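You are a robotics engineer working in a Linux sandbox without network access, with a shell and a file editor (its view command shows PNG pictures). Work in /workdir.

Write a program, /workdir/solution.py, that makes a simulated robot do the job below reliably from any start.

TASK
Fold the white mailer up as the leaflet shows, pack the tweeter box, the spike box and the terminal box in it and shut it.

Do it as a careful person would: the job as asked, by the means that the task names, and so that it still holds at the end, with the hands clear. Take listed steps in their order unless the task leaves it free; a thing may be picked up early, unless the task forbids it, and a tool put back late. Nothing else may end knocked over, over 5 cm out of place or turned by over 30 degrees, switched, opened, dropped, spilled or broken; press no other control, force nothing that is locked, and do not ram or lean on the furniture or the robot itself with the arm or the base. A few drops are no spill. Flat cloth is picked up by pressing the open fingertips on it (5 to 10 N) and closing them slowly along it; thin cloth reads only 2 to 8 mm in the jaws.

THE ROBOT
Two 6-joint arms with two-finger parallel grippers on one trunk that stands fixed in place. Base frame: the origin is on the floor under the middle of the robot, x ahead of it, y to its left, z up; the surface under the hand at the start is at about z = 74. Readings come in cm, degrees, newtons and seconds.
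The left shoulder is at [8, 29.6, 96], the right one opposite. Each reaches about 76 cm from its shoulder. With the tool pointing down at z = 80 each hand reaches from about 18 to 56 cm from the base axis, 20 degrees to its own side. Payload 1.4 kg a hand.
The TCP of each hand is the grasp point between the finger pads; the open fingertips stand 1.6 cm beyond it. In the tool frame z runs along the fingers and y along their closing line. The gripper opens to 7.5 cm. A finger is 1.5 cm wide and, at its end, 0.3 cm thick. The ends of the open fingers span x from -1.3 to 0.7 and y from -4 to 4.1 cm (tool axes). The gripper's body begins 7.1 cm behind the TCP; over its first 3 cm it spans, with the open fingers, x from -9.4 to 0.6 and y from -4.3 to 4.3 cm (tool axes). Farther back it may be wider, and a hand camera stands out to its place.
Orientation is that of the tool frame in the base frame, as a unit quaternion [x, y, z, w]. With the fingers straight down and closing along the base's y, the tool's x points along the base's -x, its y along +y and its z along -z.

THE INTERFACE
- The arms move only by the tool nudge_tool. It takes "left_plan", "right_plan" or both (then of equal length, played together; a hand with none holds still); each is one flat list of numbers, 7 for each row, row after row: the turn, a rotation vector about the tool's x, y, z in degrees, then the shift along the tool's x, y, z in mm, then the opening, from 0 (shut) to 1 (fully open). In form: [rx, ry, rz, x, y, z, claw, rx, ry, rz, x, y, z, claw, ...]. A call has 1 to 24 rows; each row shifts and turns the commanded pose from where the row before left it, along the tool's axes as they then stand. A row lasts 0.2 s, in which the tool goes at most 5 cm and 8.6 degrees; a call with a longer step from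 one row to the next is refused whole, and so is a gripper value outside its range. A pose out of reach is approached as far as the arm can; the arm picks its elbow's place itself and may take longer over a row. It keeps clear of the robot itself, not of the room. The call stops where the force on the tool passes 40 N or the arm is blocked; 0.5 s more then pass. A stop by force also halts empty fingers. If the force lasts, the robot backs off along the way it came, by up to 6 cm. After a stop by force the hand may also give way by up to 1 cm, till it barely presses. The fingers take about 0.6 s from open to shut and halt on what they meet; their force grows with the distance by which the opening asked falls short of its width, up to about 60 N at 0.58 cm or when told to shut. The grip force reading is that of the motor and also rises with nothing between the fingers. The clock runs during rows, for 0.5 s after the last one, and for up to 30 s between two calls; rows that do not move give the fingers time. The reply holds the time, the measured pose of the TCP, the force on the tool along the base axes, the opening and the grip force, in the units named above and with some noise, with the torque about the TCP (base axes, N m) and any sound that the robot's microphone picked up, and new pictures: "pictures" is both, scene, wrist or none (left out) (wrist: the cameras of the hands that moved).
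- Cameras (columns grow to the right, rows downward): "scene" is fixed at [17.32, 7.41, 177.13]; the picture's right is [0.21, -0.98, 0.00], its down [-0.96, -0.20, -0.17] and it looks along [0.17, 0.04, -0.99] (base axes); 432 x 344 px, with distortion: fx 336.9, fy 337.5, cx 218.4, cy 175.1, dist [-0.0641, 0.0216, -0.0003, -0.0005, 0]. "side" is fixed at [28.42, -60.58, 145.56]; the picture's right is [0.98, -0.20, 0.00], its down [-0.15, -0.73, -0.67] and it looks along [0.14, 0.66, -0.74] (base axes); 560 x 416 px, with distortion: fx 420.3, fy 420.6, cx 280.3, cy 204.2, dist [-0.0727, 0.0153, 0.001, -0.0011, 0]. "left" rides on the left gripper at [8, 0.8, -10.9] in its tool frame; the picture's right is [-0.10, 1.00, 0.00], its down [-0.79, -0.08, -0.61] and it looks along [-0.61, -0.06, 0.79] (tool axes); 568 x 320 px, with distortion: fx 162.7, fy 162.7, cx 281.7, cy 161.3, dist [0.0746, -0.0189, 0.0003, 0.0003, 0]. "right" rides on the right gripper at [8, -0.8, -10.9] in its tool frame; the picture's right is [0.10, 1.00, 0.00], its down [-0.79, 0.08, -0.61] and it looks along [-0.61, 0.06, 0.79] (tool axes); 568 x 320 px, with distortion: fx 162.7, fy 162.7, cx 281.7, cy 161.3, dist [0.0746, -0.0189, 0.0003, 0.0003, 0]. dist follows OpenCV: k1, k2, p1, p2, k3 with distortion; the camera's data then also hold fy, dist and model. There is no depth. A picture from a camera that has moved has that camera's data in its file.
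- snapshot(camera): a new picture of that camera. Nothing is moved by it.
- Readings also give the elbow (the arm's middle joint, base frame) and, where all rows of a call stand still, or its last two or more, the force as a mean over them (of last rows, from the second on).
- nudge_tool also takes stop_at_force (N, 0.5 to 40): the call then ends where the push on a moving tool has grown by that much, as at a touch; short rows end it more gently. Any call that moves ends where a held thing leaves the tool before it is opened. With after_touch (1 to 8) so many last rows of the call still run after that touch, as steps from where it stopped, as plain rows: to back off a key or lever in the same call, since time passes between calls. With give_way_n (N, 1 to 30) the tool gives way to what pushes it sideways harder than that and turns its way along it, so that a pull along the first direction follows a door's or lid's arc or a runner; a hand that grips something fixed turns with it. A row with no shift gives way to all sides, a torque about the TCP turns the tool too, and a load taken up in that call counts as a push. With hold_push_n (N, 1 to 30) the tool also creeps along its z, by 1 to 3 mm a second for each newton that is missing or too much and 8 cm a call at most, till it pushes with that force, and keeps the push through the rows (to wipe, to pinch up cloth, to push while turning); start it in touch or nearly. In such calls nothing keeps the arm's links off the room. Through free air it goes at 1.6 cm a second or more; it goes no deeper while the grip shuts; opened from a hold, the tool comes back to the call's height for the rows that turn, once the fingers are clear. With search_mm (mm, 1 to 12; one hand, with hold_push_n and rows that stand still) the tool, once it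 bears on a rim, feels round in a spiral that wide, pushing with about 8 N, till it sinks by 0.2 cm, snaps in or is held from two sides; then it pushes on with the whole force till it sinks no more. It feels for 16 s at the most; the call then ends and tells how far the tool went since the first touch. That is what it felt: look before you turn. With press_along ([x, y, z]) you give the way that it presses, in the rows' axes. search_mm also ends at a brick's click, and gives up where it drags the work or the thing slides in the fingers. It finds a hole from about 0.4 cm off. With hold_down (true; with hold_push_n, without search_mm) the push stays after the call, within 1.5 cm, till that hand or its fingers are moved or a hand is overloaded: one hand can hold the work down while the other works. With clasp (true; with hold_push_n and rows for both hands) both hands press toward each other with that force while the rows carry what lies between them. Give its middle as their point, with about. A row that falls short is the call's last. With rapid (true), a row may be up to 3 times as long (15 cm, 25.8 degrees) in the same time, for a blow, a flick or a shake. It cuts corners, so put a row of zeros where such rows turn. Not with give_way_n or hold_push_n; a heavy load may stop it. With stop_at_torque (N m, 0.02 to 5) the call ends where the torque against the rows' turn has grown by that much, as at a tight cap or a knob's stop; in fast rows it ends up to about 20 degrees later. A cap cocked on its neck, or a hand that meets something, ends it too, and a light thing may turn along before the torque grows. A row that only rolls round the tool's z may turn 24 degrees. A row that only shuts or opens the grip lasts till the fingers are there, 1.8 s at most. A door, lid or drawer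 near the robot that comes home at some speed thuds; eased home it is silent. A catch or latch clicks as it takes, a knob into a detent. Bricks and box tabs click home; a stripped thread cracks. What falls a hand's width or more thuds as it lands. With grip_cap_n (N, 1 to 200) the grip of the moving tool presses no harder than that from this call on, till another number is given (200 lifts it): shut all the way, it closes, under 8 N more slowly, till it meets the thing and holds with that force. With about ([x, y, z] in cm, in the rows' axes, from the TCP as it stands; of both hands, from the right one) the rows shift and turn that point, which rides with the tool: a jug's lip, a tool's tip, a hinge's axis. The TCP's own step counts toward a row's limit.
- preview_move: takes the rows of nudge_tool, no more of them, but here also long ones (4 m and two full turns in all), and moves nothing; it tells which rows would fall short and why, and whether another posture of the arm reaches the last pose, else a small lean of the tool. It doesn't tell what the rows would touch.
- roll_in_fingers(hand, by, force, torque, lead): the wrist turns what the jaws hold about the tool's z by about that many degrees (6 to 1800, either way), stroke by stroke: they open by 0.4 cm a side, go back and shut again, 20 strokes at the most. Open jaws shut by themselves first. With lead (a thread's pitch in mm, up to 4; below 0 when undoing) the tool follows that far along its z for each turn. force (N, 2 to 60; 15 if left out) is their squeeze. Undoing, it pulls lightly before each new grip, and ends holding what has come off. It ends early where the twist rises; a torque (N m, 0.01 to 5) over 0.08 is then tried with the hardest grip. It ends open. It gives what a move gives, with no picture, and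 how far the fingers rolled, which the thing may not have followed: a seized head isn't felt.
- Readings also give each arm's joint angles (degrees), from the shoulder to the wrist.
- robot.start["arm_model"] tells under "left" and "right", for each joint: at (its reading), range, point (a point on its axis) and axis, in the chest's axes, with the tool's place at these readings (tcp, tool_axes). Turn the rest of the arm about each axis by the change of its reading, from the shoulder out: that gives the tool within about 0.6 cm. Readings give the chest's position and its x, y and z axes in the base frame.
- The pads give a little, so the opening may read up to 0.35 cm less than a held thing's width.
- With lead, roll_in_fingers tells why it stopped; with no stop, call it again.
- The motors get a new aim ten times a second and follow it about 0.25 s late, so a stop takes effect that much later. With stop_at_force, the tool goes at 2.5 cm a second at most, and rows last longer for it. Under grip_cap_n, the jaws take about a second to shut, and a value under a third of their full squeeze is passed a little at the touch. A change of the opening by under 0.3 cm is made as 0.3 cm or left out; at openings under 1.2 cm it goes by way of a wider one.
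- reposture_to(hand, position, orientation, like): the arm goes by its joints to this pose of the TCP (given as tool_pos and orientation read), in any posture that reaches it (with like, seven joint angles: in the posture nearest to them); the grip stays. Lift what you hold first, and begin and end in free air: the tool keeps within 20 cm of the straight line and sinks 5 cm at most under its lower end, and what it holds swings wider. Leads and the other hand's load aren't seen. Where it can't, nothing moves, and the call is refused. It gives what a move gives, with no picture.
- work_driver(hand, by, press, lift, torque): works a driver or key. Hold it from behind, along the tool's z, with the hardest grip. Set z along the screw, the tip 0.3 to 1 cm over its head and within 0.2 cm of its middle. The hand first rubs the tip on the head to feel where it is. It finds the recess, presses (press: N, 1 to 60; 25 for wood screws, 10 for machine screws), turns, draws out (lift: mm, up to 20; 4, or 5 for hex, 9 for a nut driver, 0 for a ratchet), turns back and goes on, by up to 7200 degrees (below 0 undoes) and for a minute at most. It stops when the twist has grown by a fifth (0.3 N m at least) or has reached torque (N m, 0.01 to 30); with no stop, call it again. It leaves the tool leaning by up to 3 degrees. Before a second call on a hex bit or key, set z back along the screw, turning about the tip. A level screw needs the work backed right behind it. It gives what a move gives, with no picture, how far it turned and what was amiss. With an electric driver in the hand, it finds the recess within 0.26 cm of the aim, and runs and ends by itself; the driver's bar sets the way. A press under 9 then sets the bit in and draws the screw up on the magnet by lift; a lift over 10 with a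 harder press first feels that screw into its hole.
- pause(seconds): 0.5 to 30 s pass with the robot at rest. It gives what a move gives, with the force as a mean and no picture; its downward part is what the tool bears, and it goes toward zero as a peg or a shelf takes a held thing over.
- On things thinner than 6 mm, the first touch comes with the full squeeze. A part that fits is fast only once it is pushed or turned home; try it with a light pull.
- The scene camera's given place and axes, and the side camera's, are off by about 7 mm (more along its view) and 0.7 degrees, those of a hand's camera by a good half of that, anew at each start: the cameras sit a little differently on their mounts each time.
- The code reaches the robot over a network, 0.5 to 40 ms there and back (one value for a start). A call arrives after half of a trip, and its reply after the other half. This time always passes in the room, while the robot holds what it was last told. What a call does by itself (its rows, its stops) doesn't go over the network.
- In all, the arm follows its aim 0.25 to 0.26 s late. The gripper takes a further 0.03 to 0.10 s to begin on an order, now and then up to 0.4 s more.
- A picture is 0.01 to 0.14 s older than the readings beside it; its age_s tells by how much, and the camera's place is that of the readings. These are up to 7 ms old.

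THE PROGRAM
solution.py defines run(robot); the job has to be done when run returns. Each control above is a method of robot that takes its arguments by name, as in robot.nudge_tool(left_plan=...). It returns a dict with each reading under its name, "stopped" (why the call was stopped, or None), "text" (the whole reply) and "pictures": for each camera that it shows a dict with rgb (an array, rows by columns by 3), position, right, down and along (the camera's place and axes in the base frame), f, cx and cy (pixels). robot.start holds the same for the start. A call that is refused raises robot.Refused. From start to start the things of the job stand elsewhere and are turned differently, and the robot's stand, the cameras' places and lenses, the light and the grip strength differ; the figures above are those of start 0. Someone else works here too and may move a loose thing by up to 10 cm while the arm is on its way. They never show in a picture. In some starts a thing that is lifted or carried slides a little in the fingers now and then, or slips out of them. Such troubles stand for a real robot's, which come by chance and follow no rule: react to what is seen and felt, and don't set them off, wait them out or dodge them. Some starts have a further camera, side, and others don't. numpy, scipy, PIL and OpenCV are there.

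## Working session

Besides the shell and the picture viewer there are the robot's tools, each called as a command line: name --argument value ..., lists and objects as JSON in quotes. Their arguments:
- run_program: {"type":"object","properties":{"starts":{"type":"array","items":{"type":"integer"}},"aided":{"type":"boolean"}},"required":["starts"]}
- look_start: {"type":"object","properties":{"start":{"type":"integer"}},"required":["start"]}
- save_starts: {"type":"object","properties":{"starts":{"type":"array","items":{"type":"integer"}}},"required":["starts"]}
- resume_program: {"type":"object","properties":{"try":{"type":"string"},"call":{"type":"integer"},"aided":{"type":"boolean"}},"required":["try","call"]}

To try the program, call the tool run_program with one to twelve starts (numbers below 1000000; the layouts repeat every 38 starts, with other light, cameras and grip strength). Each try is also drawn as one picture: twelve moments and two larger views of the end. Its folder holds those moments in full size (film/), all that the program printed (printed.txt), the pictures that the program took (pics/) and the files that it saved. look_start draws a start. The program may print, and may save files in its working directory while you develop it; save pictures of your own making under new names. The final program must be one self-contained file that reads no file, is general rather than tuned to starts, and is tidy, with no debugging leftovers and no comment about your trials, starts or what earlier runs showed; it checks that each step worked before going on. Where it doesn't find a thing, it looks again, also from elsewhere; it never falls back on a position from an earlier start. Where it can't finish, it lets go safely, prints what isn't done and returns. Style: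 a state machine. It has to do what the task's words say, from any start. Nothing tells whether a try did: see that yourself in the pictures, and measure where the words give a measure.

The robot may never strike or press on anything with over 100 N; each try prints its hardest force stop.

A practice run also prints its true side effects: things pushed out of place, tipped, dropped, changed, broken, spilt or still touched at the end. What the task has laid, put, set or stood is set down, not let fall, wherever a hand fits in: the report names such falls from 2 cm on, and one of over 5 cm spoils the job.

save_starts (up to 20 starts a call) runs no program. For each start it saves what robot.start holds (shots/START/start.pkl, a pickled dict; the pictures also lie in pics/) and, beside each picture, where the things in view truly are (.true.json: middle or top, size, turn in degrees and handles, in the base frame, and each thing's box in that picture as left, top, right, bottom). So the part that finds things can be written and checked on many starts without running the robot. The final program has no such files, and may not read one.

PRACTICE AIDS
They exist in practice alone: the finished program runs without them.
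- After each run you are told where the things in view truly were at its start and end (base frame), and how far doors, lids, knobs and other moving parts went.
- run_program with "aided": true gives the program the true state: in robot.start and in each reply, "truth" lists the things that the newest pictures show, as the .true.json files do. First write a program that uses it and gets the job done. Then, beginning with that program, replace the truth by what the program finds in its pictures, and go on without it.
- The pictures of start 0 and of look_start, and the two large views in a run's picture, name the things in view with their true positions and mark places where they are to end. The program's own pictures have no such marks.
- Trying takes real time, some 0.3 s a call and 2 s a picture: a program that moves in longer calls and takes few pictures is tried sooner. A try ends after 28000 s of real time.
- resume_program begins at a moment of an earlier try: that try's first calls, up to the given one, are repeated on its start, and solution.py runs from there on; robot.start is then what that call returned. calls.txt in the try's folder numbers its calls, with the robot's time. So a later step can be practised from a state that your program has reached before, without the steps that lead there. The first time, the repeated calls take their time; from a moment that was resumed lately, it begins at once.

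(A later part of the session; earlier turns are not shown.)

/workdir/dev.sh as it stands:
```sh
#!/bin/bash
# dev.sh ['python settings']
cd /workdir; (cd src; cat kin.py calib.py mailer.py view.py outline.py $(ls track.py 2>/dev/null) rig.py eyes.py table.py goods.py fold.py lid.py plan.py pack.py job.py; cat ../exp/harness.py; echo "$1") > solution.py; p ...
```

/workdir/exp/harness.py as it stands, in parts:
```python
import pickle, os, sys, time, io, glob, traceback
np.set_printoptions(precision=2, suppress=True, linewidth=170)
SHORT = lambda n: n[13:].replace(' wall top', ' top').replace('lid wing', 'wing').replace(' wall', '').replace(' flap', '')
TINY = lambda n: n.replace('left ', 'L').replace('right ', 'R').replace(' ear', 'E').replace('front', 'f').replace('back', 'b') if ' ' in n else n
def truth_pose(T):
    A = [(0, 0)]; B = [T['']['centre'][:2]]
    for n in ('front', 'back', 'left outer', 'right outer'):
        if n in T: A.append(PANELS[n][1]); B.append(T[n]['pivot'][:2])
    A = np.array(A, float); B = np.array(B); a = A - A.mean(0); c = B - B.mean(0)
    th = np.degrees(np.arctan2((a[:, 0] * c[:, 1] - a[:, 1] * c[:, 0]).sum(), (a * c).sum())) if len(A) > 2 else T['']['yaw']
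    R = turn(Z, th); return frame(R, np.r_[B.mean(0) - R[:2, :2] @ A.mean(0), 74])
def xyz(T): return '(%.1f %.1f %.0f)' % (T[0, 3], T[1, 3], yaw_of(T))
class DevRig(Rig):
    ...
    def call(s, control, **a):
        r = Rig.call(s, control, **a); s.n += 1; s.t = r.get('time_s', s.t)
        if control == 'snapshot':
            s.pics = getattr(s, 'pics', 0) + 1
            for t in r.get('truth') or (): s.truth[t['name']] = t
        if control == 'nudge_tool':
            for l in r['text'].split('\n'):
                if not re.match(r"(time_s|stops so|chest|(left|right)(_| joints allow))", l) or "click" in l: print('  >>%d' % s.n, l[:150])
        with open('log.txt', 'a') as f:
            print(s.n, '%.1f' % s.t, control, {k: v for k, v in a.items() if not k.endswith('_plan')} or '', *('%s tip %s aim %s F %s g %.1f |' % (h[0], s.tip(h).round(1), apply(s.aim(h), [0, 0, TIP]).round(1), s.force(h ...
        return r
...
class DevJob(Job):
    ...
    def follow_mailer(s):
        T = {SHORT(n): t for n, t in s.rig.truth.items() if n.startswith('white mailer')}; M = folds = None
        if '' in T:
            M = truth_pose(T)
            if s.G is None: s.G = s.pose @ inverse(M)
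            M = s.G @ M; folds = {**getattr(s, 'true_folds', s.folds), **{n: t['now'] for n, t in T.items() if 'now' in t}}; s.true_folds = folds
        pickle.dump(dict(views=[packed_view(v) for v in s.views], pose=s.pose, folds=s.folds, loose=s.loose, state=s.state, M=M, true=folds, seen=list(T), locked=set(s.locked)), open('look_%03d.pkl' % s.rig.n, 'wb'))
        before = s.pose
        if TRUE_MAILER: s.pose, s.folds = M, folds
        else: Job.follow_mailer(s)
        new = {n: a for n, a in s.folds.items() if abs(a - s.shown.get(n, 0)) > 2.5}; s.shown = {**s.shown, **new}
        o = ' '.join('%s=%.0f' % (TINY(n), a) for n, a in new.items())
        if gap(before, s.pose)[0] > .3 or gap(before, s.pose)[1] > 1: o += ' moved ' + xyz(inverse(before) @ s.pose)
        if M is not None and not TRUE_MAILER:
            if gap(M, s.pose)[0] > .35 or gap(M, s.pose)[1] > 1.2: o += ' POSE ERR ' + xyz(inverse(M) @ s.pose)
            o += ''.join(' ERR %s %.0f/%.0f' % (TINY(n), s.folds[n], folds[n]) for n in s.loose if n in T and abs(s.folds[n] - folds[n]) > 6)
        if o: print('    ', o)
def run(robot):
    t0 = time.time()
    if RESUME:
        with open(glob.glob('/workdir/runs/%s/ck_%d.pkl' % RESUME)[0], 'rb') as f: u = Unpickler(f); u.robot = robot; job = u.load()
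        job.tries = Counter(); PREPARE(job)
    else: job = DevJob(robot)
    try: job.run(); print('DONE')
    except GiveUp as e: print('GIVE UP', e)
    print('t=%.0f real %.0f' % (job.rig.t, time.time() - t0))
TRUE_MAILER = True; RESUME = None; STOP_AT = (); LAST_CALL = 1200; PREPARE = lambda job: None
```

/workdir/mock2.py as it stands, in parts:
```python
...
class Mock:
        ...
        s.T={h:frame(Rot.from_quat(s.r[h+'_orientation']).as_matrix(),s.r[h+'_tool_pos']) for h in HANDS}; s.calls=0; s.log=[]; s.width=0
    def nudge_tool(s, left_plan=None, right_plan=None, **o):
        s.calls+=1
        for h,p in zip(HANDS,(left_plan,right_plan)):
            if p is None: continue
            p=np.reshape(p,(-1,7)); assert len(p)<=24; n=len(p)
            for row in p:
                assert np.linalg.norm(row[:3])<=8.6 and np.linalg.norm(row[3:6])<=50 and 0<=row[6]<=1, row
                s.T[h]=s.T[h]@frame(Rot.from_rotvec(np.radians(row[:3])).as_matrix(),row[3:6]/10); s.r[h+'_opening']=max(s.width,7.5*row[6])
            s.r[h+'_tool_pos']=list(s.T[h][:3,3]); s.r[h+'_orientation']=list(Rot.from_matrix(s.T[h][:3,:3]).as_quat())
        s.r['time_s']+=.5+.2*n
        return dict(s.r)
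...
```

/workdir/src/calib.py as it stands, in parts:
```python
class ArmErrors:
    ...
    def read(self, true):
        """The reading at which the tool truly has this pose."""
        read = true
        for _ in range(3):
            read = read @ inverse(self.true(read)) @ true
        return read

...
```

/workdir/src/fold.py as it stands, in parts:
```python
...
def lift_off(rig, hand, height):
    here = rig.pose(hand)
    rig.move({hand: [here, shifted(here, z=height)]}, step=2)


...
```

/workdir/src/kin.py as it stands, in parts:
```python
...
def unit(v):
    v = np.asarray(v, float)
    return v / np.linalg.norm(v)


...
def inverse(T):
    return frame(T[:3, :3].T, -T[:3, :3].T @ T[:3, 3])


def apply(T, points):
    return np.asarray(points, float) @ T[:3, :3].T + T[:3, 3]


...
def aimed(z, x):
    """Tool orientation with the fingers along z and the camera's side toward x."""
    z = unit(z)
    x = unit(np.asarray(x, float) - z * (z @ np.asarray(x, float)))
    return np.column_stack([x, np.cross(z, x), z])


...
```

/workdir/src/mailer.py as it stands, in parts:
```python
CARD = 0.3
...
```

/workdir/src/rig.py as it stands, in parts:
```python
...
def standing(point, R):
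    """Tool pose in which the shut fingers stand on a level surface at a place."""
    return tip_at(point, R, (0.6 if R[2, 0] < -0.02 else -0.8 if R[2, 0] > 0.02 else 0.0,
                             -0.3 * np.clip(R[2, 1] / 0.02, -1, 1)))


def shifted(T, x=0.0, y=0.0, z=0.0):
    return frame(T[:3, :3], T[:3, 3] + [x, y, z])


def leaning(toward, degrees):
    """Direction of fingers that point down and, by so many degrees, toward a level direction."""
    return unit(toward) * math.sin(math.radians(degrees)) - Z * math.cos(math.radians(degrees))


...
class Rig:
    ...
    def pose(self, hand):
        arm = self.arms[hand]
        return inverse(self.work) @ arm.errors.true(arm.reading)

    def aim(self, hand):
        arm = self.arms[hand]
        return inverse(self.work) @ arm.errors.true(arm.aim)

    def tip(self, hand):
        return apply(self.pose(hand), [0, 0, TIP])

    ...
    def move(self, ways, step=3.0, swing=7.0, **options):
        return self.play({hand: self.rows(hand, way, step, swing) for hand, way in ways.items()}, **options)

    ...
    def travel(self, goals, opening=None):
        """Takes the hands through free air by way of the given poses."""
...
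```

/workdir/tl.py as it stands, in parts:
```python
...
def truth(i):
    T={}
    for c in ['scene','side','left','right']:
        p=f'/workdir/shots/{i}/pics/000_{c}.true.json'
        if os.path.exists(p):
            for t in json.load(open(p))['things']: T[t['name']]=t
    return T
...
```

run_program --starts '[0,21,30,33]' --aided true

```text
start 0: the program ran to its end; ended at 343 s after 274 calls; force stops 0; side effects: none; picture: runs/079_start0/film.png
truly, at the start (base frame, cm): white mailer middle [26.9, 12.8, 74.1], turned -57.0 degrees; tweeter box middle [37.5, 42.6, 74.9], turned -129.0 degrees; white mailer inside top [27.3, 13.0, 74.3], turned -57.0 degrees; spike box middle [22.4, -27.4, 74.8], turned 129.0 degrees; terminal box middle [48.7, -8.6, 74.8], turned -101.0 degrees; white mailer right inner wall middle [39.0, -5.5, 74.1], turned to 0.0 degrees (shut 90.0, open 0.0); white mailer right wall top middle [36.9, -2.2, 74.1], turned to 0.0 degrees (shut 90.0, open 0.0); white mailer right front ear middle [26.1, -3.0, 74.1], turned to -0.0 degrees (shut 90.0, open 0.0); white mailer right outer wall middle [34.7, 1.1, 74.1], turned to -0.0 degrees (shut 90.0, open 0.0); white mailer left back ear middle [27.8, 28.5, 74.1], turned to 0.0 degrees (shut 90.0, open 0.0); white mailer back wall middle [34.9, 18.0, 74.1], turned to -0.0 degrees (shut 90.0, open 0.0); white mailer left lid wing middle [36.2, 33.1, 74.1], turned to 0.0 degrees (shut 90.0, open 0.0); white mailer lid middle [42.8, 23.2, 74.1], turned to -0.0 degrees (shut 90.0, open 0.0); white mailer left outer wall middle [19.2, 24.4, 74.1], turned to -0.0 degrees (shut 90.0, open 0.0); white mailer right back ear middle [41.8, 7.4, 74.1], turned to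 0.0 degrees (shut 90.0, open 0.0); white mailer left wall top middle [17.0, 27.8, 74.1], turned to 0.0 degrees (shut 90.0, open 0.0)
truly, at the end (base frame, cm): white mailer middle [31.2, 2.1, 74.2], turned -21.0 degrees; tweeter box middle [40.0, 52.0, 74.9], turned -55.0 degrees; white mailer inside top [31.4, 2.4, 74.3], turned -21.0 degrees; spike box middle [22.4, -27.4, 74.8], turned 129.0 degrees; terminal box middle [59.9, -32.8, 74.8], turned 178.0 degrees; white mailer tuck flap middle [41.4, 28.1, 74.2], turned to 0.1 degrees (shut 90.0, open 0.0); white mailer lid middle [38.1, 19.7, 74.2], turned to 0.1 degrees (shut 90.0, open 0.0); white mailer left lid wing middle [27.0, 24.0, 74.2], turned to 0.1 degrees (shut 90.0, open 0.0); white mailer back wall middle [34.7, 11.0, 74.2], turned to -0.1 degrees (shut 90.0, open 0.0); white mailer right front ear middle [39.5, -11.3, 74.2], turned to 0.0 degrees (shut 90.0, open 0.0); white mailer right lid wing middle [49.2, 15.3, 74.2], turned to 0.1 degrees (shut 90.0, open 0.0); white mailer left back ear middle [22.9, 15.4, 74.2], turned to 0.0 degrees (shut 90.0, open 0.0); red plug middle [38.8, -50.6, 74.7], turned -90.0 degrees; white mailer front wall middle [27.7, -6.8, 74.2], turned to 0.0 degrees (shut 90.0, open 0.0); white mailer right back ear middle [46.4, 6.2, 74.2], turned to 0.0 degrees (shut 90.0, open 0.0); red lead middle [26.4, -53.0, 74.3]
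truly, parts that move: white mailer right inner wall turns from 90 (shut) to 0 (open) degrees: 0 at the start, -0.1 to 0 on the way, -0 at the end; white mailer right wall top turns from 90 (shut) to 0 (open) degrees: 0 at the start, -0.1 to 0.3 on the way, -0 at the end; white mailer right front ear turns from 90 (shut) to 0 (open) degrees: -0 at the start, -0 to -0 on the way, 0 at the end; white mailer right outer wall turns from 90 (shut) to 0 (open) degrees: -0 at the start, -0 to 0.1 on the way, 0 at the end; white mailer left back ear turns from 90 (shut) to 0 (open) degrees: 0 at the start, 0 to 0 on the way, 0 at the end; white mailer back wall turns from 90 (shut) to 0 (open) degrees: -0 at the start, -0.1 to -0 on the way, -0.1 at the end; white mailer left lid wing turns from 90 (shut) to 0 (open) degrees: 0 at the start, 0 to 0.1 on the way, 0.1 at the end; white mailer lid turns from 90 (shut) to 0 (open) degrees: -0 at the start, -0 to 0.1 on the way, 0.1 at the end
of reach, approached as far as the arm can: row 2 (row 2: the arm would meet the robot's body; short by 1.1 cm and 0.0 degrees)
  >>116 right hand out of reach, approached as far as the arm can: row 1 (row 1: the arm would meet the robot's body; short by 2.3 cm and 0.0 degrees)
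  >>117 right hand out of reach, approached as far as the arm can: row 1 (row 1: the arm would meet the robot's body; short by 2.2 cm and 0.0 degrees)
park: the spike box is not in the fingers
  >>120 right hand out of reach, approached as far as the arm can: row 10 (row 10: joint 4 at its end (1 is at the shoulder); short by 1.3 cm and 0.0 degrees)
#126 t=158 park spike box right (54.0 -33.0 176)
  >>132 right hand out of reach, approached as far as the arm can: row 2 (row 2: the arm would meet the robot's body; short by 0.8 cm and 0.0 degrees)
  >>133 right hand out of reach, approached as far as the arm can: row 1 (row 1: the arm would meet the robot's body; short by 2.1 cm and 0.0 degrees)
  >>134 right hand out of reach, approached as far as the arm can: row 1 (row 1: the arm would meet the robot's body; short by 2.1 cm and 0.0 degrees)
park: the spike box is not in the fingers
  >>137 right hand out of reach, approached as far as the arm can: row 9 (row 9: joint 4 at its end (1 is at the shoulder); short by 0.4 cm and 0.0 degrees)
#143 t=180 park spike box right (54.0 -33.0 176)
  >>149 right hand out of reach, approached as far as the arm can: row 2 (row 2: the arm would meet the robot's body; short by 0.9 cm and 0.0 degrees)
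  >>150 right hand out of reach, approached as far as the arm can: row 1 (row 1: the arm would meet the robot's body; short by 2.1 cm and 0.0 degrees)
  >>151 right hand out of reach, approached as far as the arm can: row 1 (row 1: the arm would meet the robot's body; short by 2.0 cm and 0.0 degrees)
park: the spike box is not in the fingers
  >>154 right hand out of reach, approached as far as the arm can: row 10 (row 10: joint 4 at its end (1 is at the shoulder); short by 2.1 cm and 0.0 degrees)
#160 t=203 park terminal box right (59.0 -32.0 -2)
#182 t=227 park tweeter box left (39.0 52.0 34)
#203 t=248 turn_blank  
      moved (-3.6 -1.9 -12)
#214 t=263 turn_blank  
      moved (-11.5 11.5 -39)
#226 t=280 turn_blank  
      moved (-9.1 8.5 -31)
#238 t=296 turn_blank  
      moved (-7.5 5.9 -23)
#250 t=312 turn_blank  
      moved (-6.2 5.5 -22)
#262 t=328 turn_blank  
      moved (-5.3 5.2 -21)
GIVE UP turn blank failed again and again
t=343 real 355

start 21: the program ran to its end; ended at 516 s after 366 calls; force stops 0; side effects: none; picture: runs/079_start21/film.png
truly, at the start (base frame, cm): white mailer middle [26.9, 14.0, 74.1], turned -122.0 degrees; tweeter box middle [34.4, 53.5, 74.9], turned -172.0 degrees; white mailer inside top [27.2, 13.8, 74.3], turned -122.0 degrees; spike box middle [23.9, -18.8, 74.8], turned -10.0 degrees; terminal box middle [51.9, -22.2, 74.8], turned -167.0 degrees; white mailer right back ear middle [28.2, -1.7, 74.1], turned to 0.0 degrees (shut 90.0, open 0.0); white mailer right outer wall middle [19.5, 2.1, 74.1], turned to -0.0 degrees (shut 90.0, open 0.0); white mailer right wall top middle [17.4, -1.3, 74.1], turned to 0.0 degrees (shut 90.0, open 0.0); white mailer right lid wing middle [36.7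, -6.1, 74.1], turned to 0.0 degrees (shut 90.0, open 0.0); white mailer right inner wall middle [15.3, -4.6, 74.1], turned to 0.0 degrees (shut 90.0, open 0.0); white mailer back wall middle [35.0, 9.0, 74.1], turned to -0.0 degrees (shut 90.0, open 0.0); white mailer left front ear middle [25.5, 29.7, 74.1], turned to -0.0 degrees (shut 90.0, open 0.0); white mailer left outer wall middle [34.2, 26.0, 74.1], turned to -0.0 degrees (shut 90.0, open 0.0); white mailer left wall top middle [36.3, 29.3, 74.1], turned to 0.0 degrees (shut 90.0, open 0.0); white mailer lid middle [43.0, 4.1, 74.1], turned to -0.0 degrees (shut 90.0, open 0.0); white mailer right front ear middle [12.2, 8.2, 74.1], turned to -0.0 degrees (shut 90.0, open 0.0)
truly, at the end (base frame, cm): white mailer middle [36.5, 4.1, 74.1], turned -175.0 degrees; tweeter box middle [34.4, 53.5, 74.9], turned -172.0 degrees; white mailer inside top [36.6, 3.7, 74.3], turned -175.0 degrees; spike box middle [49.8, 44.7, 74.8], turned -166.0 degrees; terminal box middle [60.3, -28.5, 74.8], turned -179.0 degrees; white mailer tuck flap middle [37.5, -7.8, 95.1], turned to -1.0 degrees (shut 90.0, open 0.0); white mailer front wall middle [35.8, 13.5, 75.1], turned to 15.4 degrees (shut 90.0, open 0.0); white mailer lid middle [37.2, -4.4, 86.8], turned to -18.1 degrees (shut 90.0, open 0.0); red plug middle [38.9, -45.5, 74.7], turned -90.0 degrees; white mailer right lid wing middle [25.3, -5.4, 86.7], turned to -0.0 degrees (shut 90.0, open 0.0); white mailer left front ear middle [48.4, 14.4, 75.1], turned to -0.0 degrees (shut 90.0, open 0.0); white mailer right front ear middle [23.2, 12.3, 75.1], turned to 0.0 degrees (shut 90.0, open 0.0); red lead middle [26.4, -48.0, 74.3]; red plug middle [38.9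, -50.3, 74.7], turned -90.0 degrees; white mailer left lid wing middle [49.1, -3.4, 86.8], turned to 0.1 degrees (shut 90.0, open 0.0); white mailer right back ear middle [25.1, -4.5, 77.6], turned to -35.8 degrees (shut 90.0, open 0.0)
truly, parts that move: white mailer right back ear turns from 90 (shut) to 0 (open) degrees: 0 at the start, -69.7 to 0.1 on the way, -35.8 at the end; white mailer right outer wall turns from 90 (shut) to 0 (open) degrees: -0 at the start, -0 to 0.1 on the way, 0 at the end; white mailer right wall top turns from 90 (shut) to 0 (open) degrees: 0 at the start, 0 to 0 on the way, -0 at the end; white mailer right lid wing turns from 90 (shut) to 0 (open) degrees: 0 at the start, -0.2 to 0 on the way, -0 at the end; white mailer right inner wall turns from 90 (shut) to 0 (open) degrees: 0 at the start, -0.1 to 0 on the way, -0.1 at the end; white mailer back wall turns from 90 (shut) to 0 (open) degrees: -0 at the start, -0.1 to 158.8 on the way, 86.1 at the end; white mailer left front ear turns from 90 (shut) to 0 (open) degrees: -0 at the start, -0 to -0 on the way, -0 at the end; white mailer left outer wall turns from 90 (shut) to 0 (open) degrees: -0 at the start, -0 to -0 on the way, 0 at the end
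#0 t=0 survey  
   table 16.5 -33.5 73.5 n 1 (38.0 3.0 180) (27.5 14.3 -121) ['scene', 'side']
#58 t=66 park spike box left (46.0 46.0 -158)
  >>65 left hand out of reach, approached as far as the arm can: row 4 (row 4: the arm would meet the robot's body; short by 1.0 cm and 0.0 degrees)
  >>66 left hand out of reach, approached as far as the arm can: row 1 (row 1: the arm would meet the robot's body; short by 2.7 cm and 0.0 degrees)
  >>67 left hand out of reach, approached as far as the arm can: row 1 (row 1: the arm would meet the robot's body; short by 2.8 cm and 0.0 degrees)
park: the spike box is not in the fingers
  >>70 left hand out of reach, approached as far as the arm can: row 3 (row 3: joint 4 at its end (1 is at the shoulder); short by 2.1 cm and 1.0 degrees)
  >>71 left hand out of reach, approached as far as the arm can: row 2 (row 2: joint 4 at its end (1 is at the shoulder); short by 1.9 cm and 5.0 degrees)
#76 t=89 park spike box left (46.0 46.0 -158)
  >>77 left hand out of reach, approached as far as the arm can: row 3 (row 3: joint 4, 6 at its end (1 is at the shoulder); short by 0.6 cm and 8.0 degrees)
  >>82 left hand out of reach, approached as far as the arm can: row 1 (row 1: joint 4, 6 at its end (1 is at the shoulder); short by 0.6 cm and 2.0 degrees)
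  >>84 left hand out of reach, approached as far as the arm can: row 1 (row 1: the arm would meet the robot's body; short by 0.8 cm and 0.0 degrees)
    sp now (50.1 45.0 13)
#99 t=119 park terminal box right (61.0 -28.0 2)
#120 t=140 turn_blank  
      moved (5.6 -5.2 19)
#132 t=158 turn_blank  
      moved (2.9 -3.5 23)
#144 t=175 turn_blank  
      moved (2.3 -2.8 13)
#156 t=191 turn_blank  
      moved (1.7 -2.3 9)
#168 t=205 turn_blank  
      moved (1.1 -1.8 6)
#180 t=219 turn_blank  
      moved (0.7 -1.6 5)
#192 t=233 raise_front  
#209 t=262 raise_front  
#226 t=290 raise_front  
     front=16
#243 t=319 raise_back  
     lid=9
#260 t=344 stand_back  
  >>266 the right forearm leant on something, up to 10 N
     lid=-19 RbE=-36
#281 t=388 raise_back  
#298 t=414 raise_back  
#315 t=440 raise_back  
#332 t=465 raise_back  
#349 t=491 raise_back  
GIVE UP raise back failed again and again
t=516 real 546

start 30: the program ran to its end; ended at 747 s after 461 calls; force stops 2, the hardest at 43 N; side effects: none; picture: runs/079_start30/film.png
truly, at the start (base frame, cm): white mailer middle [41.0, -1.4, 74.1], turned -81.0 degrees; tweeter box middle [60.6, 22.2, 74.9], turned -71.0 degrees; white mailer inside top [41.4, -1.4, 74.3], turned -81.0 degrees; spike box middle [71.9, -34.5, 74.8], turned -118.0 degrees; terminal box middle [61.4, -31.1, 74.8], turned -124.0 degrees; white mailer left front ear middle [29.6, 9.5, 74.1], turned to -0.0 degrees (shut 90.0, open 0.0); white mailer front wall middle [31.6, -3.0, 74.1], turned to -0.0 degrees (shut 90.0, open 0.0); white mailer right front ear middle [33.7, -15.5, 74.1], turned to -0.0 degrees (shut 90.0, open 0.0); white mailer left outer wall middle [38.7, 12.4, 74.1], turned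 to -0.0 degrees (shut 90.0, open 0.0); white mailer left wall top middle [38.0, 16.3, 74.1], turned to 0.0 degrees (shut 90.0, open 0.0); white mailer right wall top middle [43.9, -19.2, 74.1], turned to 0.0 degrees (shut 90.0, open 0.0); white mailer right inner wall middle [44.6, -23.0, 74.1], turned to 0.0 degrees (shut 90.0, open 0.0); white mailer right outer wall middle [43.3, -15.2, 74.1], turned to -0.0 degrees (shut 90.0, open 0.0); white mailer left inner wall middle [37.4, 20.2, 74.1], turned to 0.0 degrees (shut 90.0, open 0.0); white mailer left back ear middle [48.2, 12.6, 74.1], turned to 0.0 degrees (shut 90.0, open 0.0); white mailer right back ear middle [52.3, -12.4, 74.1], turned to 0.0 degrees (shut 90.0, open 0.0)
truly, at the end (base frame, cm): white mailer middle [39.9, 0.5, 74.1], turned -87.0 degrees; tweeter box middle [55.1, 34.8, 74.9], turned 1.0 degrees; white mailer inside top [40.3, 0.5, 74.3], turned -87.0 degrees; spike box middle [71.9, -34.5, 74.8], turned -118.0 degrees; terminal box middle [61.4, -31.1, 74.8], turned -124.0 degrees; white mailer left lid wing middle [47.9, 12.8, 86.7], turned to 0.1 degrees (shut 90.0, open 0.0); white mailer left inner wall middle [38.9, 22.4, 74.2], turned to -0.0 degrees (shut 90.0, open 0.0); white mailer right inner wall middle [40.9, -21.4, 74.2], turned to -0.0 degrees (shut 90.0, open 0.0); white mailer left wall top middle [39.1, 18.5, 74.2], turned to -0.0 degrees (shut 90.0, open 0.0); white mailer left front ear middle [32.6, 12.8, 77.6], turned to -10.1 degrees (shut 90.0, open 0.0); white mailer right lid wing middle [49.0, -11.1, 86.7], turned to 0.1 degrees (shut 90.0, open 0.0); white mailer right wall top middle [40.7, -17.5, 74.2], turned to 0.4 degrees (shut 90.0, open 0.0);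 white mailer left outer wall middle [39.3, 14.5, 74.2], turned to 0.0 degrees (shut 90.0, open 0.0); white mailer left back ear middle [46.2, 13.3, 77.6], turned to -17.2 degrees (shut 90.0, open 0.0); white mailer right front ear middle [36.7, -9.8, 77.9], turned to 87.9 degrees (shut 90.0, open 0.0); white mailer right outer wall middle [40.5, -13.5, 74.2], turned to 0.0 degrees (shut 90.0, open 0.0)
truly, parts that move: white mailer left front ear turns from 90 (shut) to 0 (open) degrees: -0 at the start, -27 to 0.1 on the way, -10.1 at the end; white mailer front wall turns from 90 (shut) to 0 (open) degrees: -0 at the start, -0 to 148.2 on the way, 83.6 at the end; white mailer right front ear turns from 90 (shut) to 0 (open) degrees: -0 at the start, -27 to 156.4 on the way, 87.9 at the end; white mailer left outer wall turns from 90 (shut) to 0 (open) degrees: -0 at the start, -0.1 to 0.5 on the way, 0 at the end; white mailer left wall top turns from 90 (shut) to 0 (open) degrees: 0 at the start, -0.1 to 0 on the way, -0 at the end; white mailer right wall top turns from 90 (shut) to 0 (open) degrees: 0 at the start, -0.1 to 0.5 on the way, 0.4 at the end; white mailer right inner wall turns from 90 (shut) to 0 (open) degrees: 0 at the start, -0.1 to 0 on the way, -0 at the end; white mailer right outer wall turns from 90 (shut) to 0 (open) degrees: -0 at the start, -0.1 to 0.3 on the way, 0 at the end
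 stretched; short by 2.7 cm and 7.0 degrees)
#82 t=100 draw spike box 
  >>83 right hand out of reach, approached as far as the arm can: row 9 (row 9: the arm can't take that pose from this posture; short by 1.2 cm and 2.0 degre
#94 t=121 draw spike box 
  >>95 right hand out of reach, approached as far as the arm can: row 9 (row 9: the arm can't take that pose from this posture; short by 1.1 cm and 3.0 degre
#106 t=142 draw spike box 
  >>107 right hand out of reach, approached as far as the arm can: row 8 (row 8: the arm can't take that pose from this posture; short by 2.4 cm and 6.0 degre
#118 t=166 draw spike box 
  >>119 stopped in row 12 (right hand): the force on the tool passed its limit at 43 N (the readings are from after the stop); the commanded pose is now the m
draw: an arm met something on its way
#126 t=176 park tweeter box left (55.0 35.0 6)
  >>127 left hand out of reach, approached as far as the arm can: row 8 (row 8: the arm can't take that pose from this posture; short by 2.7 cm and 7.0 degree
  >>133 left hand out of reach, approached as far as the arm can: row 3 (row 3: the arm can't take that pose from this posture; short by 0.6 cm and 0.0 degree
  >>134 stopped in row 1 (left hand): the force on the tool passed its limit at 40 N (the readings are from after the stop); the commanded pose is now the mea
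#148 t=200 turn_blank  
      moved (-0.0 -0.6 -11)
#160 t=216 turn_blank  
      moved (-0.9 -0.2 -14)
#171 t=232 turn_blank  
      moved (-0.4 -0.2 -3)
#182 t=246 raise_front  
     front=9
#199 t=273 raise_front  
     front=33
#216 t=301 raise_back  
     lid=9
#233 t=329 stand_back  
     back=86 lid=-18 LbE=-36 RbE=-36
#254 t=373 stand_front  
     front=69 back=80 moved (0.2 4.9 -7)
#271 t=403 park tweeter box left (48.0 48.0 23)
park: the tweeter box is not where it was
     back=72 LbE=-24 moved (3.4 10.5 -3)
#281 t=413 stand_front  
     front=53 LbE=-17 RbE=-17 moved (1.9 -1.7 4)
    tw MISSEEN None true (55.3 34.8 1)
#298 t=445 stand_front  
     front=87 LfE=-10 RfE=-10 moved (-0.1 1.4 -2)
    tw MISSEEN None true (55.3 34.8 1)
#315 t=475 slide  
      moved (-0.9 -0.3 1)
    tw now (55.2 34.8 -2)
#328 t=492 turn_ears right 
     RfE=6 moved (-0.4 0.8 5)
#352 t=541 slide  
      moved (-0.5 -0.0 2)
#365 t=559 turn_ears right 
     RfE=88 moved (-0.1 0.2 2)
#389 t=608 turn_ears right 
#407 t=642 turn_ears right 
#425 t=677 turn_ears right 
#443 t=712 turn_ears right 
GIVE UP turn ears failed again and again
t=747 real 776

start 33: the program ran to its end; ended at 421 s after 314 calls; force stops 0; side effects: none; picture: runs/079_start33/film.png
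truly, at the start (base frame, cm): white mailer middle [40.4, 7.0, 74.1], turned -111.0 degrees; tweeter box middle [27.8, 41.0, 74.9], turned -69.0 degrees; white mailer inside top [40.7, 6.9, 74.3], turned -111.0 degrees; spike box middle [35.9, -23.0, 74.8], turned -70.0 degrees; terminal box middle [44.6, -21.6, 74.8], turned -100.0 degrees; white mailer right wall top middle [33.9, -9.8, 74.1], turned to 0.0 degrees (shut 90.0, open 0.0); white mailer right inner wall middle [32.5, -13.5, 74.1], turned to 0.0 degrees (shut 90.0, open 0.0); white mailer right outer wall middle [35.4, -6.1, 74.1], turned to -0.0 degrees (shut 90.0, open 0.0); white mailer right front ear middle [27.1, -1.4, 74.1], turned to -0.0 degrees (shut 90.0, open 0.0); white mailer right back ear middle [44.6, -8.2, 74.1], turned to 0.0 degrees (shut 90.0, open 0.0); white mailer front wall middle [31.5, 10.4, 74.1], turned to -0.0 degrees (shut 90.0, open 0.0); white mailer left front ear middle [36.1, 22.2, 74.1], turned to -0.0 degrees (shut 90.0, open 0.0); white mailer back wall middle [49.3, 3.6, 74.1], turned to -0.0 degrees (shut 90.0, open 0.0); white mailer right lid wing middle [53.8, -10.9, 74.1], turned to 0.0 degrees (shut 90.0, open 0.0); white mailer left outer wall middle [45.4, 20.1, 74.1], turned to -0.0 degrees (shut 90.0, open 0.0); white mailer left wall top middle [46.8, 23.8, 74.1], turned to 0.0 degrees (shut 90.0, open 0.0)
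truly, at the end (base frame, cm): white mailer middle [41.3, 2.3, 74.2], turned 180.0 degrees; tweeter box middle [27.8, 41.0, 74.9], turned -69.0 degrees; white mailer inside top [41.3, 1.9, 74.3], turned 180.0 degrees; spike box middle [60.1, -32.7, 74.8], turned -3.0 degrees; terminal box middle [31.7, -30.8, 74.8], turned -29.0 degrees; white mailer tuck flap middle [41.0, -25.6, 74.2], turned to 0.3 degrees (shut 90.0, open 0.0); white mailer lid middle [41.1, -16.6, 74.2], turned to -0.0 degrees (shut 90.0, open 0.0); white mailer right lid wing middle [29.2, -16.5, 74.2], turned to 0.1 degrees (shut 90.0, open 0.0); white mailer right front ear middle [28.7, 11.9, 74.2], turned to 0.1 degrees (shut 90.0, open 0.0); white mailer front wall middle [41.4, 11.9, 74.2], turned to -0.0 degrees (shut 90.0, open 0.0); white mailer left lid wing middle [53.0, -16.7, 74.2], turned to 0.0 degrees (shut 90.0, open 0.0); white mailer back wall middle [41.2, -7.2, 74.2], turned to 0.0 degrees (shut 90.0, open 0.0); white mailer right back ear middle [28.6, -7.0, 74.2], turned to 0.1 degrees (shut 90.0, open 0.0); red lead middle [36.4, -53.0, 74.3]; red plug middle [48.9, -50.5, 74.7], turned -90.0 degrees; white mailer left front ear middle [54.0, 11.6, 74.2], turned to 0.0 degrees (shut 90.0, open 0.0)
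truly, parts that move: white mailer right wall top turns from 90 (shut) to 0 (open) degrees: 0 at the start, 0 to 0 on the way, -0 at the end; white mailer right inner wall turns from 90 (shut) to 0 (open) degrees: 0 at the start, 0 to 0 on the way, -0 at the end; white mailer right outer wall turns from 90 (shut) to 0 (open) degrees: -0 at the start, -0 to 0.1 on the way, 0 at the end; white mailer right front ear turns from 90 (shut) to 0 (open) degrees: -0 at the start, -0 to 0.1 on the way, 0.1 at the end; white mailer right back ear turns from 90 (shut) to 0 (open) degrees: 0 at the start, 0 to 0.1 on the way, 0.1 at the end; white mailer front wall turns from 90 (shut) to 0 (open) degrees: -0 at the start, -0.1 to 0.6 on the way, -0 at the end; white mailer left front ear turns from 90 (shut) to 0 (open) degrees: -0 at the start, -0 to 0.4 on the way, 0 at the end; white mailer back wall turns from 90 (shut) to 0 (open) degrees: -0 at the start, -0 to -0 on the way, 0 at the end
erminal box left (55.0 37.0 -172)
  >>146 left hand out of reach, approached as far as the arm can: row 8 (row 8: joint 4 at its end (1 is at the shoulder); short by 3.9 cm and 6.0 degrees)
  >>154 left hand out of reach, approached as far as the arm can: row 3 (row 3: the arm can't take that pose from this posture; short by 2.3 cm and 0.0 degree
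  >>155 left hand out of reach, approached as far as the arm can: row 1 (row 1: the arm can't take that pose from this posture; short by 2.8 cm and 0.0 degree
  >>157 left hand out of reach, approached as far as the arm can: row 2 (row 2: the arm can't take that pose from this posture; short by 1.0 cm and 0.0 degree
park: the terminal box is not in the fingers
  >>158 left hand out of reach, approached as far as the arm can: row 19 (row 19: joint 4 at its end (1 is at the shoulder); short by 1.5 cm and 1.0 degrees)
  >>159 left hand out of reach, approached as far as the arm can: row 1 (row 1: joint 4 at its end (1 is at the shoulder); short by 1.7 cm and 1.0 degrees)
  >>160 left hand out of reach, approached as far as the arm can: row 1 (row 1: joint 4 at its end (1 is at the shoulder); short by 1.5 cm and 1.0 degrees)
#166 t=191 park terminal box left (55.0 37.0 -172)
  >>167 left hand out of reach, approached as far as the arm can: row 6 (row 6: joint 4 at its end (1 is at the shoulder); short by 1.0 cm and 1.0 degrees)
park: the terminal box is not where it was
  >>170 left hand out of reach, approached as far as the arm can: row 5 (row 5: joint 4 at its end (1 is at the shoulder); short by 2.0 cm and 4.0 degrees)
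  >>171 left hand out of reach, approached as far as the arm can: row 4 (row 4: joint 4 at its end (1 is at the shoulder); short by 1.2 cm and 1.0 degrees)
    te now (43.6 -21.7 80)
#177 t=201 turn_blank  
  >>183 left hand out of reach, approached as far as the arm can: row 7 (row 7: joint 4 at its end (1 is at the shoulder); short by 1.5 cm and 3.0 degrees)
      moved (-1.8 2.3 -7)
    te now (40.6 -25.9 -85)
#189 t=219 turn_blank  
  >>193 left hand out of reach, approached as far as the arm can: row 7 (row 7: the arm can't take that pose from this posture; short by 0.9 cm and 0.0 degree
      moved (-1.7 1.5 -6)
    te now (30.5 -30.9 -31)
#201 t=236 raise_front  
#218 t=265 raise_front  
#235 t=294 turn_blank  
      moved (-0.5 0.9 -1)
#246 t=307 raise_front  
#263 t=336 raise_front  
#280 t=364 raise_front  
#297 t=392 raise_front  
GIVE UP raise front failed again and again
t=421 real 446
```

```bash
cd /workdir; awk '$1>=203 && $1<=222' runs/079_start0/log.txt | grep nudge | cut -c1-260 | sed 's/nudge_tool//; s/.press_along.*}//'; echo; awk '$1>=120 && $1<=140' runs/079_start21/log.txt | grep nudge | cut -c1-260| sed 's/nudge_tool//; s/.press_along.*}//'; sed -n 200,215p runs/079_start0/calls.txt | cut -c1-200
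```

```text
204 250.8   l tip [37.9 34.2 78.8] aim [37.6 34.1 78.5] F [-0.  0.  1.] g 0.0 | r tip [27.7 -2.1 78.8] aim [27.  -1.8 78.5] F [-0. -0. -0.] g 0.0 |
205 252.4   l tip [38.  34.2 74.6] aim [37.6 34.1 74.2] F [-0. -0. -0.] g 0.0 | r tip [27.9 -2.  74.6] aim [27.  -1.8 74.2] F [-1.  0.  0.] g 0.0 |
206 256.6  {'hold_push_n': 4,  l tip [36.3 36.6 74.4] aim [33.4 36.7 74.2] F [ 2. -0.  4.] g 0.0 | r tip [41.5  0.1 74.4] aim [41.5  0.2 74.2] F [-4. -2.  4.] g 0.0 |
207 257.7  {'hold_push_n': 4,  l tip [34.2 36.9 74.4] aim [30.5 36.9 74.2] F [ 3. -1.  5.] g 0.0 | r tip [42.1  0.5 74.4] aim [41.5  0.4 74.2] F [-1. -0.  1.] g 0.0 |
208 259.2   l tip [33.8 37.  80.1] aim [34.2 36.9 81.4] F [-0. -0. -1.] g 0.0 | r tip [42.2  0.1 79.7] aim [42.1  0.5 81.4] F [-1.  1. -0.] g 0.0 |
209 261.8   l tip [35.5 28.8 93.5] aim [35.3 29.  93.4] F [-0.  0. -1.] g 0.0 | r tip [ 35.8 -28.7  94.5] aim [ 35.3 -29.   93.4] F [ 1.  0. -0.] g 0.0 |
215 266.0   l tip [52.1 21.6 79.2] aim [51.9 21.5 78.5] F [-2.  1.  0.] g 0.0 | r tip [32.4 -2.6 79.6] aim [32.  -2.7 78.5] F [-1. -1.  1.] g 0.0 |
216 267.5   l tip [52.6 21.5 75.2] aim [51.9 21.5 74.2] F [2. 0. 0.] g 0.0 | r tip [32.7 -2.5 75.4] aim [32.  -2.7 74.2] F [ 0. -1.  0.] g 0.0 |
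217 272.5  {'hold_push_n': 4,  l tip [50.8 18.3 74.3] aim [47.4 17.6 74.2] F [2. 2. 5.] g 0.0 | r tip [ 46.6 -12.4  74.1] aim [ 48.3 -13.5  74.2] F [-4.  1.  2.] g 0.0 |
218 273.9  {'hold_push_n': 4,  l tip [48.1 16.8 74.3] aim [43.9 16.8 74.2] F [2. 0. 4.] g 0.0 | r tip [ 49.8 -14.3  74.1] aim [ 50.  -14.6  74.2] F [-3.  0.  0.] g 0.0 |
219 274.8  {'hold_push_n': 4,  l tip [47.5 16.8 74.3] aim [43.1 17.5 74.2] F [ 4. -2.  5.] g 0.0 | r tip [ 50.  -14.1  74.1] aim [ 48.5 -13.8  74.2] F [ 1. -0.  5.] g 0.0 
220 276.3   l tip [47.5 16.8 78.9] aim [47.5 16.8 81.3] F [-0. -0. -1.] g 0.0 | r tip [ 50.2 -14.3  79.3] aim [ 50.  -14.1  81.1] F [2. 0. 0.] g 0.0 |
221 278.9   l tip [35.9 28.7 93.9] aim [35.3 29.  93.4] F [1. 0. 0.] g 0.0 | r tip [ 35.4 -28.4  94.1] aim [ 35.3 -29.   93.4] F [ 1.  1. -0.] g 0.0 |

121 143.4   l tip [36.9 31.6 79. ] aim [35.7 32.5 78.5] F [ 1. -1.  0.] g 0.0 | r tip [38.  -6.8 79.1] aim [38.1 -6.7 78.5] F [0. 0. 1.] g 0.0 |
122 145.0   l tip [37.1 31.6 74.7] aim [35.7 32.5 74.2] F [ 1. -0.  1.] g 0.0 | r tip [38.2 -6.7 74.7] aim [38.1 -6.7 74.2] F [0. 0. 0.] g 0.0 |
123 150.5  {'hold_push_n': 4,  l tip [51.7 14.8 74.1] aim [54.3 15.  74.2] F [-6.  3.  1.] g 0.0 | r tip [ 38.6 -18.6  74.5] aim [ 36.8 -20.3  74.2] F [1. 3. 5.] g 0.0 |
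124 151.6  {'hold_push_n': 4,  l tip [55.  12.7 74.1] aim [57.  15.2 74.2] F [-4.  1. -0.] g 0.0 | r tip [ 37.4 -20.6  74.5] aim [ 35.  -22.1  74.2] F [3. 2. 4.] g 0.0 |
125 152.8  {'hold_push_n': 4,  l tip [56.5 12.9 74.2] aim [56.4 17.5 74.2] F [ 1. -2.  4.] g 0.0 | r tip [ 37.1 -20.7  74.5] aim [ 34.4 -21.8  74.2] F [1. 1. 5.] g 0.0 |
126 154.3   l tip [55.  10.6 79.3] aim [56.5 12.9 81.2] F [ 2.  1. -0.] g 0.0 | r tip [ 36.6 -21.   80.3] aim [ 37.1 -20.7  81.5] F [-1.  0. -1.] g 0.0 |
127 156.7   l tip [36.5 30.9 91.8] aim [35.3 29.  93.4] F [ 0. -0.  1.] g 0.0 | r tip [ 35.2 -28.9  93.4] aim [ 35.3 -29.   93.4] F [ 1. -0.  1.] g 0.0 |
133 160.8   l tip [31.9 20.5 79.2] aim [32.  20.6 78.5] F [0. 1. 0.] g 0.0 | r tip [ 36.7 -14.5  79.1] aim [ 36.3 -14.3  78.5] F [ 1. -0. -0.] g 0.0 |
134 162.4   l tip [32.2 20.4 74.7] aim [32.  20.6 74.2] F [ 0. -1. -0.] g 0.0 | r tip [ 36.7 -14.2  74.9] aim [ 36.3 -14.3  74.2] F [0. 0. 1.] g 0.0 |
135 167.8  {'hold_push_n': 4,  l tip [50.4 10.6 74.4] aim [51.3 12.5 74.2] F [-2.  0.  1.] g 0.0 | r tip [ 30.9 -13.   74.5] aim [ 27.3 -13.5  74.2] F [ 5. -2.  4.] g 0.0 |
136 169.2  {'hold_push_n': 4,  l tip [51.1 11.2 74.4] aim [52.3 14.4 74.2] F [-2. -0.  3.] g 0.0 | r tip [ 27.1 -12.7  74.3] aim [ 23.7 -14.   74.2] F [4. 0. 4.] g 0.0 |
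137 170.1  {'hold_push_n': 4,  l tip [51.7 12.3 74.4] aim [52.5 15.7 74.2] F [-1.  0.  2.] g 0.0 | r tip [ 27.  -12.9  74.3] aim [ 23.9 -14.9  74.2] F [3. 1. 6.] g 0.0 |
138 171.5   l tip [50.4 10.5 80.1] aim [51.7 12.3 81.4] F [ 1.  0. -0.] g 0.0 | r tip [ 26.6 -13.3  80.2] aim [ 27.  -12.9  81.3] F [-1. -0. -2.] g 0.0 |
139 173.8   l tip [36.1 30.5 92. ] aim [35.3 29.  93.4] F [ 1. -0.  0.] g 0.0 | r tip [ 34.9 -28.8  92.3] aim [ 35.3 -29.   93.4] F [-1. -0. -1.] g 0.0 |
200 247.5 s snapshot
201 247.6 s snapshot
202 247.6 s snapshot
203 247.6 s snapshot
204 250.8 s nudge_tool
205 252.4 s nudge_tool
206 256.6 s nudge_tool
207 257.7 s nudge_tool
208 259.2 s nudge_tool
209 261.8 s nudge_tool
210 262.8 s pause
211 262.8 s snapshot
212 262.8 s snapshot
213 262.9 s snapshot
214 262.9 s snapshot
215 266.0 s nudge_tool
```

```bash
cd /workdir; python3 - <<'E'
s=open('exp/harness.py').read()
s=s.replace("np.set_printoptions(precision=2, suppress=True, linewidth=170)\n","""np.set_printoptions(precision=2, suppress=True, linewidth=170)
import builtins
say = builtins.print
def print(*a, file=None, **k):
    if file: return say(*a, file=file)
    with open('out.txt', 'a') as f: say(*a, file=f)
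""")
s=s.replace("print('  >>%d' % s.n, l[:150])","print('  >>%d' % s.n, re.sub(r'approached as far as the arm can|\\(1 is at the shoulder\\)|\\(the readings are.*', '', l)[:130])")
s=s.replace("folds = {**getattr(s, 'true_folds', s.folds), **{n","folds = {**getattr(s, 'true_folds', s.folds), **{n: a for n, a in s.loose.items() if n != 'pose'}, **{n")
s=s.replace("    try: job.run(); print('DONE')\n    except GiveUp as e: print('GIVE UP', e)\n","    try: MAIN(job); print('DONE'); say('DONE')\n    except GiveUp as e: print('GIVE UP', e); say('GIVE UP', e)\n")
s=s.replace("PREPARE = lambda job: None","PREPARE = lambda job: None; MAIN = lambda job: job.run()")
s=s.replace("def xyz(T)","""def true_now(job, *cams):
    job.rig.truth = {}
    for c in cams or ('scene',): job.rig.call('snapshot', camera=c)
    T = {SHORT(n): t for n, t in job.rig.truth.items() if n.startswith('white mailer')}
    return job.G @ truth_pose(T), {n: t['now'] for n, t in T.items() if 'now' in t}
def xyz(T)""")
open('exp/harness.py','w').write(s)
E
cat > exp/x1.py <<'E'
RESUME=('079_start21',192)
def MAIN(job):
    g=job.rig; g.work=np.eye(4); h='right'
    for k,(force,lean,opening) in enumerate([(2,15,0),(5,15,0),(10,15,0),(5,0,0),(5,0,7.5),(5,35,0),(5,-20,0)]):
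        for d in (-1,1):
            M,_=true_now(job); p=apply(M,[0,0,CARD]); out=unit([1,.5,0]); R=aimed(leaning(out,lean),-out)
            way=[standing(p+Y*d*t,R) for t in np.linspace(0,8,9)]
            g.travel({h:shifted(way[0],z=3)},opening); g.move({h:shifted(way[0],z=-.3)},step=1)
            push=dict(hold_push_n=force,press_along=[float(v) for v in g.pose(h)[:3,:3].T@-Z])
            g.move({h:[shifted(way[0],z=-.3)]*8},**push); a=g.tip(h); M0,_=true_now(job)
            g.move({h:[shifted(g.aim(h),y=d*t) for t in np.linspace(0,9,10)]},**push); b=g.tip(h); F=g.force(h); M1,_=true_now(job)
            say(force,lean,opening,'finger',(b-a)[:2].round(1),'card',(apply(M1@inverse(M0),a)-a)[:2].round(1),'F',F.round(1))
            lift_off(g,h,3)
E
./dev.sh "$(cat exp/x1.py)"
```

```text
(no output)
```

resume_program --try "079_start21" --call 192 --aided true

```text
start 21: the program ran to its end; ended at 352 s after 112 calls; force stops 0; side effects: none; picture: runs/080_start21/film.png
truly, at the start (base frame, cm): white mailer middle [26.9, 14.0, 74.1], turned -122.0 degrees; tweeter box middle [34.4, 53.5, 74.9], turned -172.0 degrees; white mailer inside top [27.2, 13.8, 74.3], turned -122.0 degrees; spike box middle [23.9, -18.8, 74.8], turned -10.0 degrees; terminal box middle [51.9, -22.2, 74.8], turned -167.0 degrees; white mailer right back ear middle [28.2, -1.7, 74.1], turned to 0.0 degrees (shut 90.0, open 0.0); white mailer right outer wall middle [19.5, 2.1, 74.1], turned to -0.0 degrees (shut 90.0, open 0.0); white mailer right wall top middle [17.4, -1.3, 74.1], turned to 0.0 degrees (shut 90.0, open 0.0); white mailer right lid wing middle [36.7, -6.1, 74.1], turned to 0.0 degrees (shut 90.0, open 0.0); white mailer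 right inner wall middle [15.3, -4.6, 74.1], turned to 0.0 degrees (shut 90.0, open 0.0); white mailer back wall middle [35.0, 9.0, 74.1], turned to -0.0 degrees (shut 90.0, open 0.0); white mailer left front ear middle [25.5, 29.7, 74.1], turned to -0.0 degrees (shut 90.0, open 0.0); white mailer left outer wall middle [34.2, 26.0, 74.1], turned to -0.0 degrees (shut 90.0, open 0.0); white mailer left wall top middle [36.3, 29.3, 74.1], turned to 0.0 degrees (shut 90.0, open 0.0); white mailer lid middle [43.0, 4.1, 74.1], turned to -0.0 degrees (shut 90.0, open 0.0); white mailer right front ear middle [12.2, 8.2, 74.1], turned to -0.0 degrees (shut 90.0, open 0.0)
truly, at the end (base frame, cm): white mailer middle [39.9, -0.3, 74.1], turned 178.0 degrees; tweeter box middle [34.4, 53.5, 74.9], turned -172.0 degrees; white mailer inside top [39.9, -0.7, 74.3], turned 178.0 degrees; spike box middle [49.8, 44.7, 74.8], turned -166.0 degrees; terminal box middle [60.3, -28.5, 74.8], turned -179.0 degrees; white mailer front wall middle [40.3, 9.3, 74.2], turned to 0.1 degrees (shut 90.0, open 0.0); white mailer right front ear middle [27.7, 9.6, 74.2], turned to 0.2 degrees (shut 90.0, open 0.0); white mailer back wall middle [39.6, -9.8, 74.2], turned to 0.0 degrees (shut 90.0, open 0.0); white mailer right outer wall middle [25.9, 0.3, 74.2], turned to 0.0 degrees (shut 90.0, open 0.0); white mailer left front ear middle [52.9, 8.6, 74.2], turned to 0.2 degrees (shut 90.0, open 0.0); white mailer left outer wall middle [53.9, -0.8, 74.1], turned to 0.0 degrees (shut 90.0, open 0.0); white mailer right wall top middle [22.0, 0.5, 74.2], turned to 0.0 degrees (shut 90.0, open 0.0); white mailer right back ear middle [26.9, -9.2, 74.2], turned to 0.2 degrees (shut 90.0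, open 0.0); white mailer left back ear middle [52.2, -10.2, 74.2], turned to 0.2 degrees (shut 90.0, open 0.0); white mailer left wall top middle [57.9, -1.0, 74.2], turned to 0.2 degrees (shut 90.0, open 0.0); white mailer right inner wall middle [18.0, 0.6, 74.2], turned to -0.0 degrees (shut 90.0, open 0.0)
truly, parts that move: white mailer right back ear turns from 90 (shut) to 0 (open) degrees: 0 at the start, 0 to 0.2 on the way, 0.2 at the end; white mailer right outer wall turns from 90 (shut) to 0 (open) degrees: -0 at the start, -0 to 0.1 on the way, 0 at the end; white mailer right wall top turns from 90 (shut) to 0 (open) degrees: 0 at the start, 0 to 0 on the way, 0 at the end; white mailer right lid wing turns from 90 (shut) to 0 (open) degrees: 0 at the start, -0.2 to 0.1 on the way, 0.1 at the end; white mailer right inner wall turns from 90 (shut) to 0 (open) degrees: 0 at the start, 0 to 0 on the way, -0 at the end; white mailer back wall turns from 90 (shut) to 0 (open) degrees: -0 at the start, -0.1 to 0.1 on the way, 0 at the end; white mailer left front ear turns from 90 (shut) to 0 (open) degrees: -0 at the start, -0 to 0.2 on the way, 0.2 at the end; white mailer left outer wall turns from 90 (shut) to 0 (open) degrees: -0 at the start, -0 to 0.1 on the way, 0 at the end
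2 15 0 finger [ 0.8 -7.3] card [ 0.3 -3.2] F [2.5 2.  3.6]
2 15 0 finger [0.3 8.2] card [0.2 2.9] F [-1.7 -1.6  1.9]
5 15 0 finger [ 1.3 -6. ] card [ 0.7 -3.2] F [0.7 3.1 4.5]
5 15 0 finger [0.6 7.7] card [0.4 4.1] F [-1.3 -4.5  4.7]
10 15 0 finger [ 1.6 -3.8] card [ 1.1 -2.4] F [-1.2  4.9  8.5]
10 15 0 finger [0.5 6.4] card [0.2 4. ] F [-2.2 -6.9  9.6]
5 0 0 finger [-0.5 -8.2] card [-0.3 -3. ] F [0.2 2.1 0.7]
5 0 0 finger [-0.7  1.6] card [0.1 0.5] F [0.3 0.4 0.8]
5 0 7.5 finger [ 1.3 -6.5] card [ 0.7 -3.8] F [1.7 4.3 5. ]
5 0 7.5 finger [-0.3  8. ] card [-0.2  3.7] F [-1.2 -2.5  2.8]
5 35 0 finger [ 1.4 -6.5] card [ 0.6 -3.1] F [0.2 2.4 3.4]
5 35 0 finger [0.3 8.5] card [-0.2  2.3] F [-1.5 -1.8  2.4]
5 -20 0 finger [ 0.6 -6.4] card [ 0.1 -3.8] F [0.6 3.2 3.2]
5 -20 0 finger [-0.4  8.1] card [-0.1  3.7] F [-2.1 -3.5  1.8]
DONE
```

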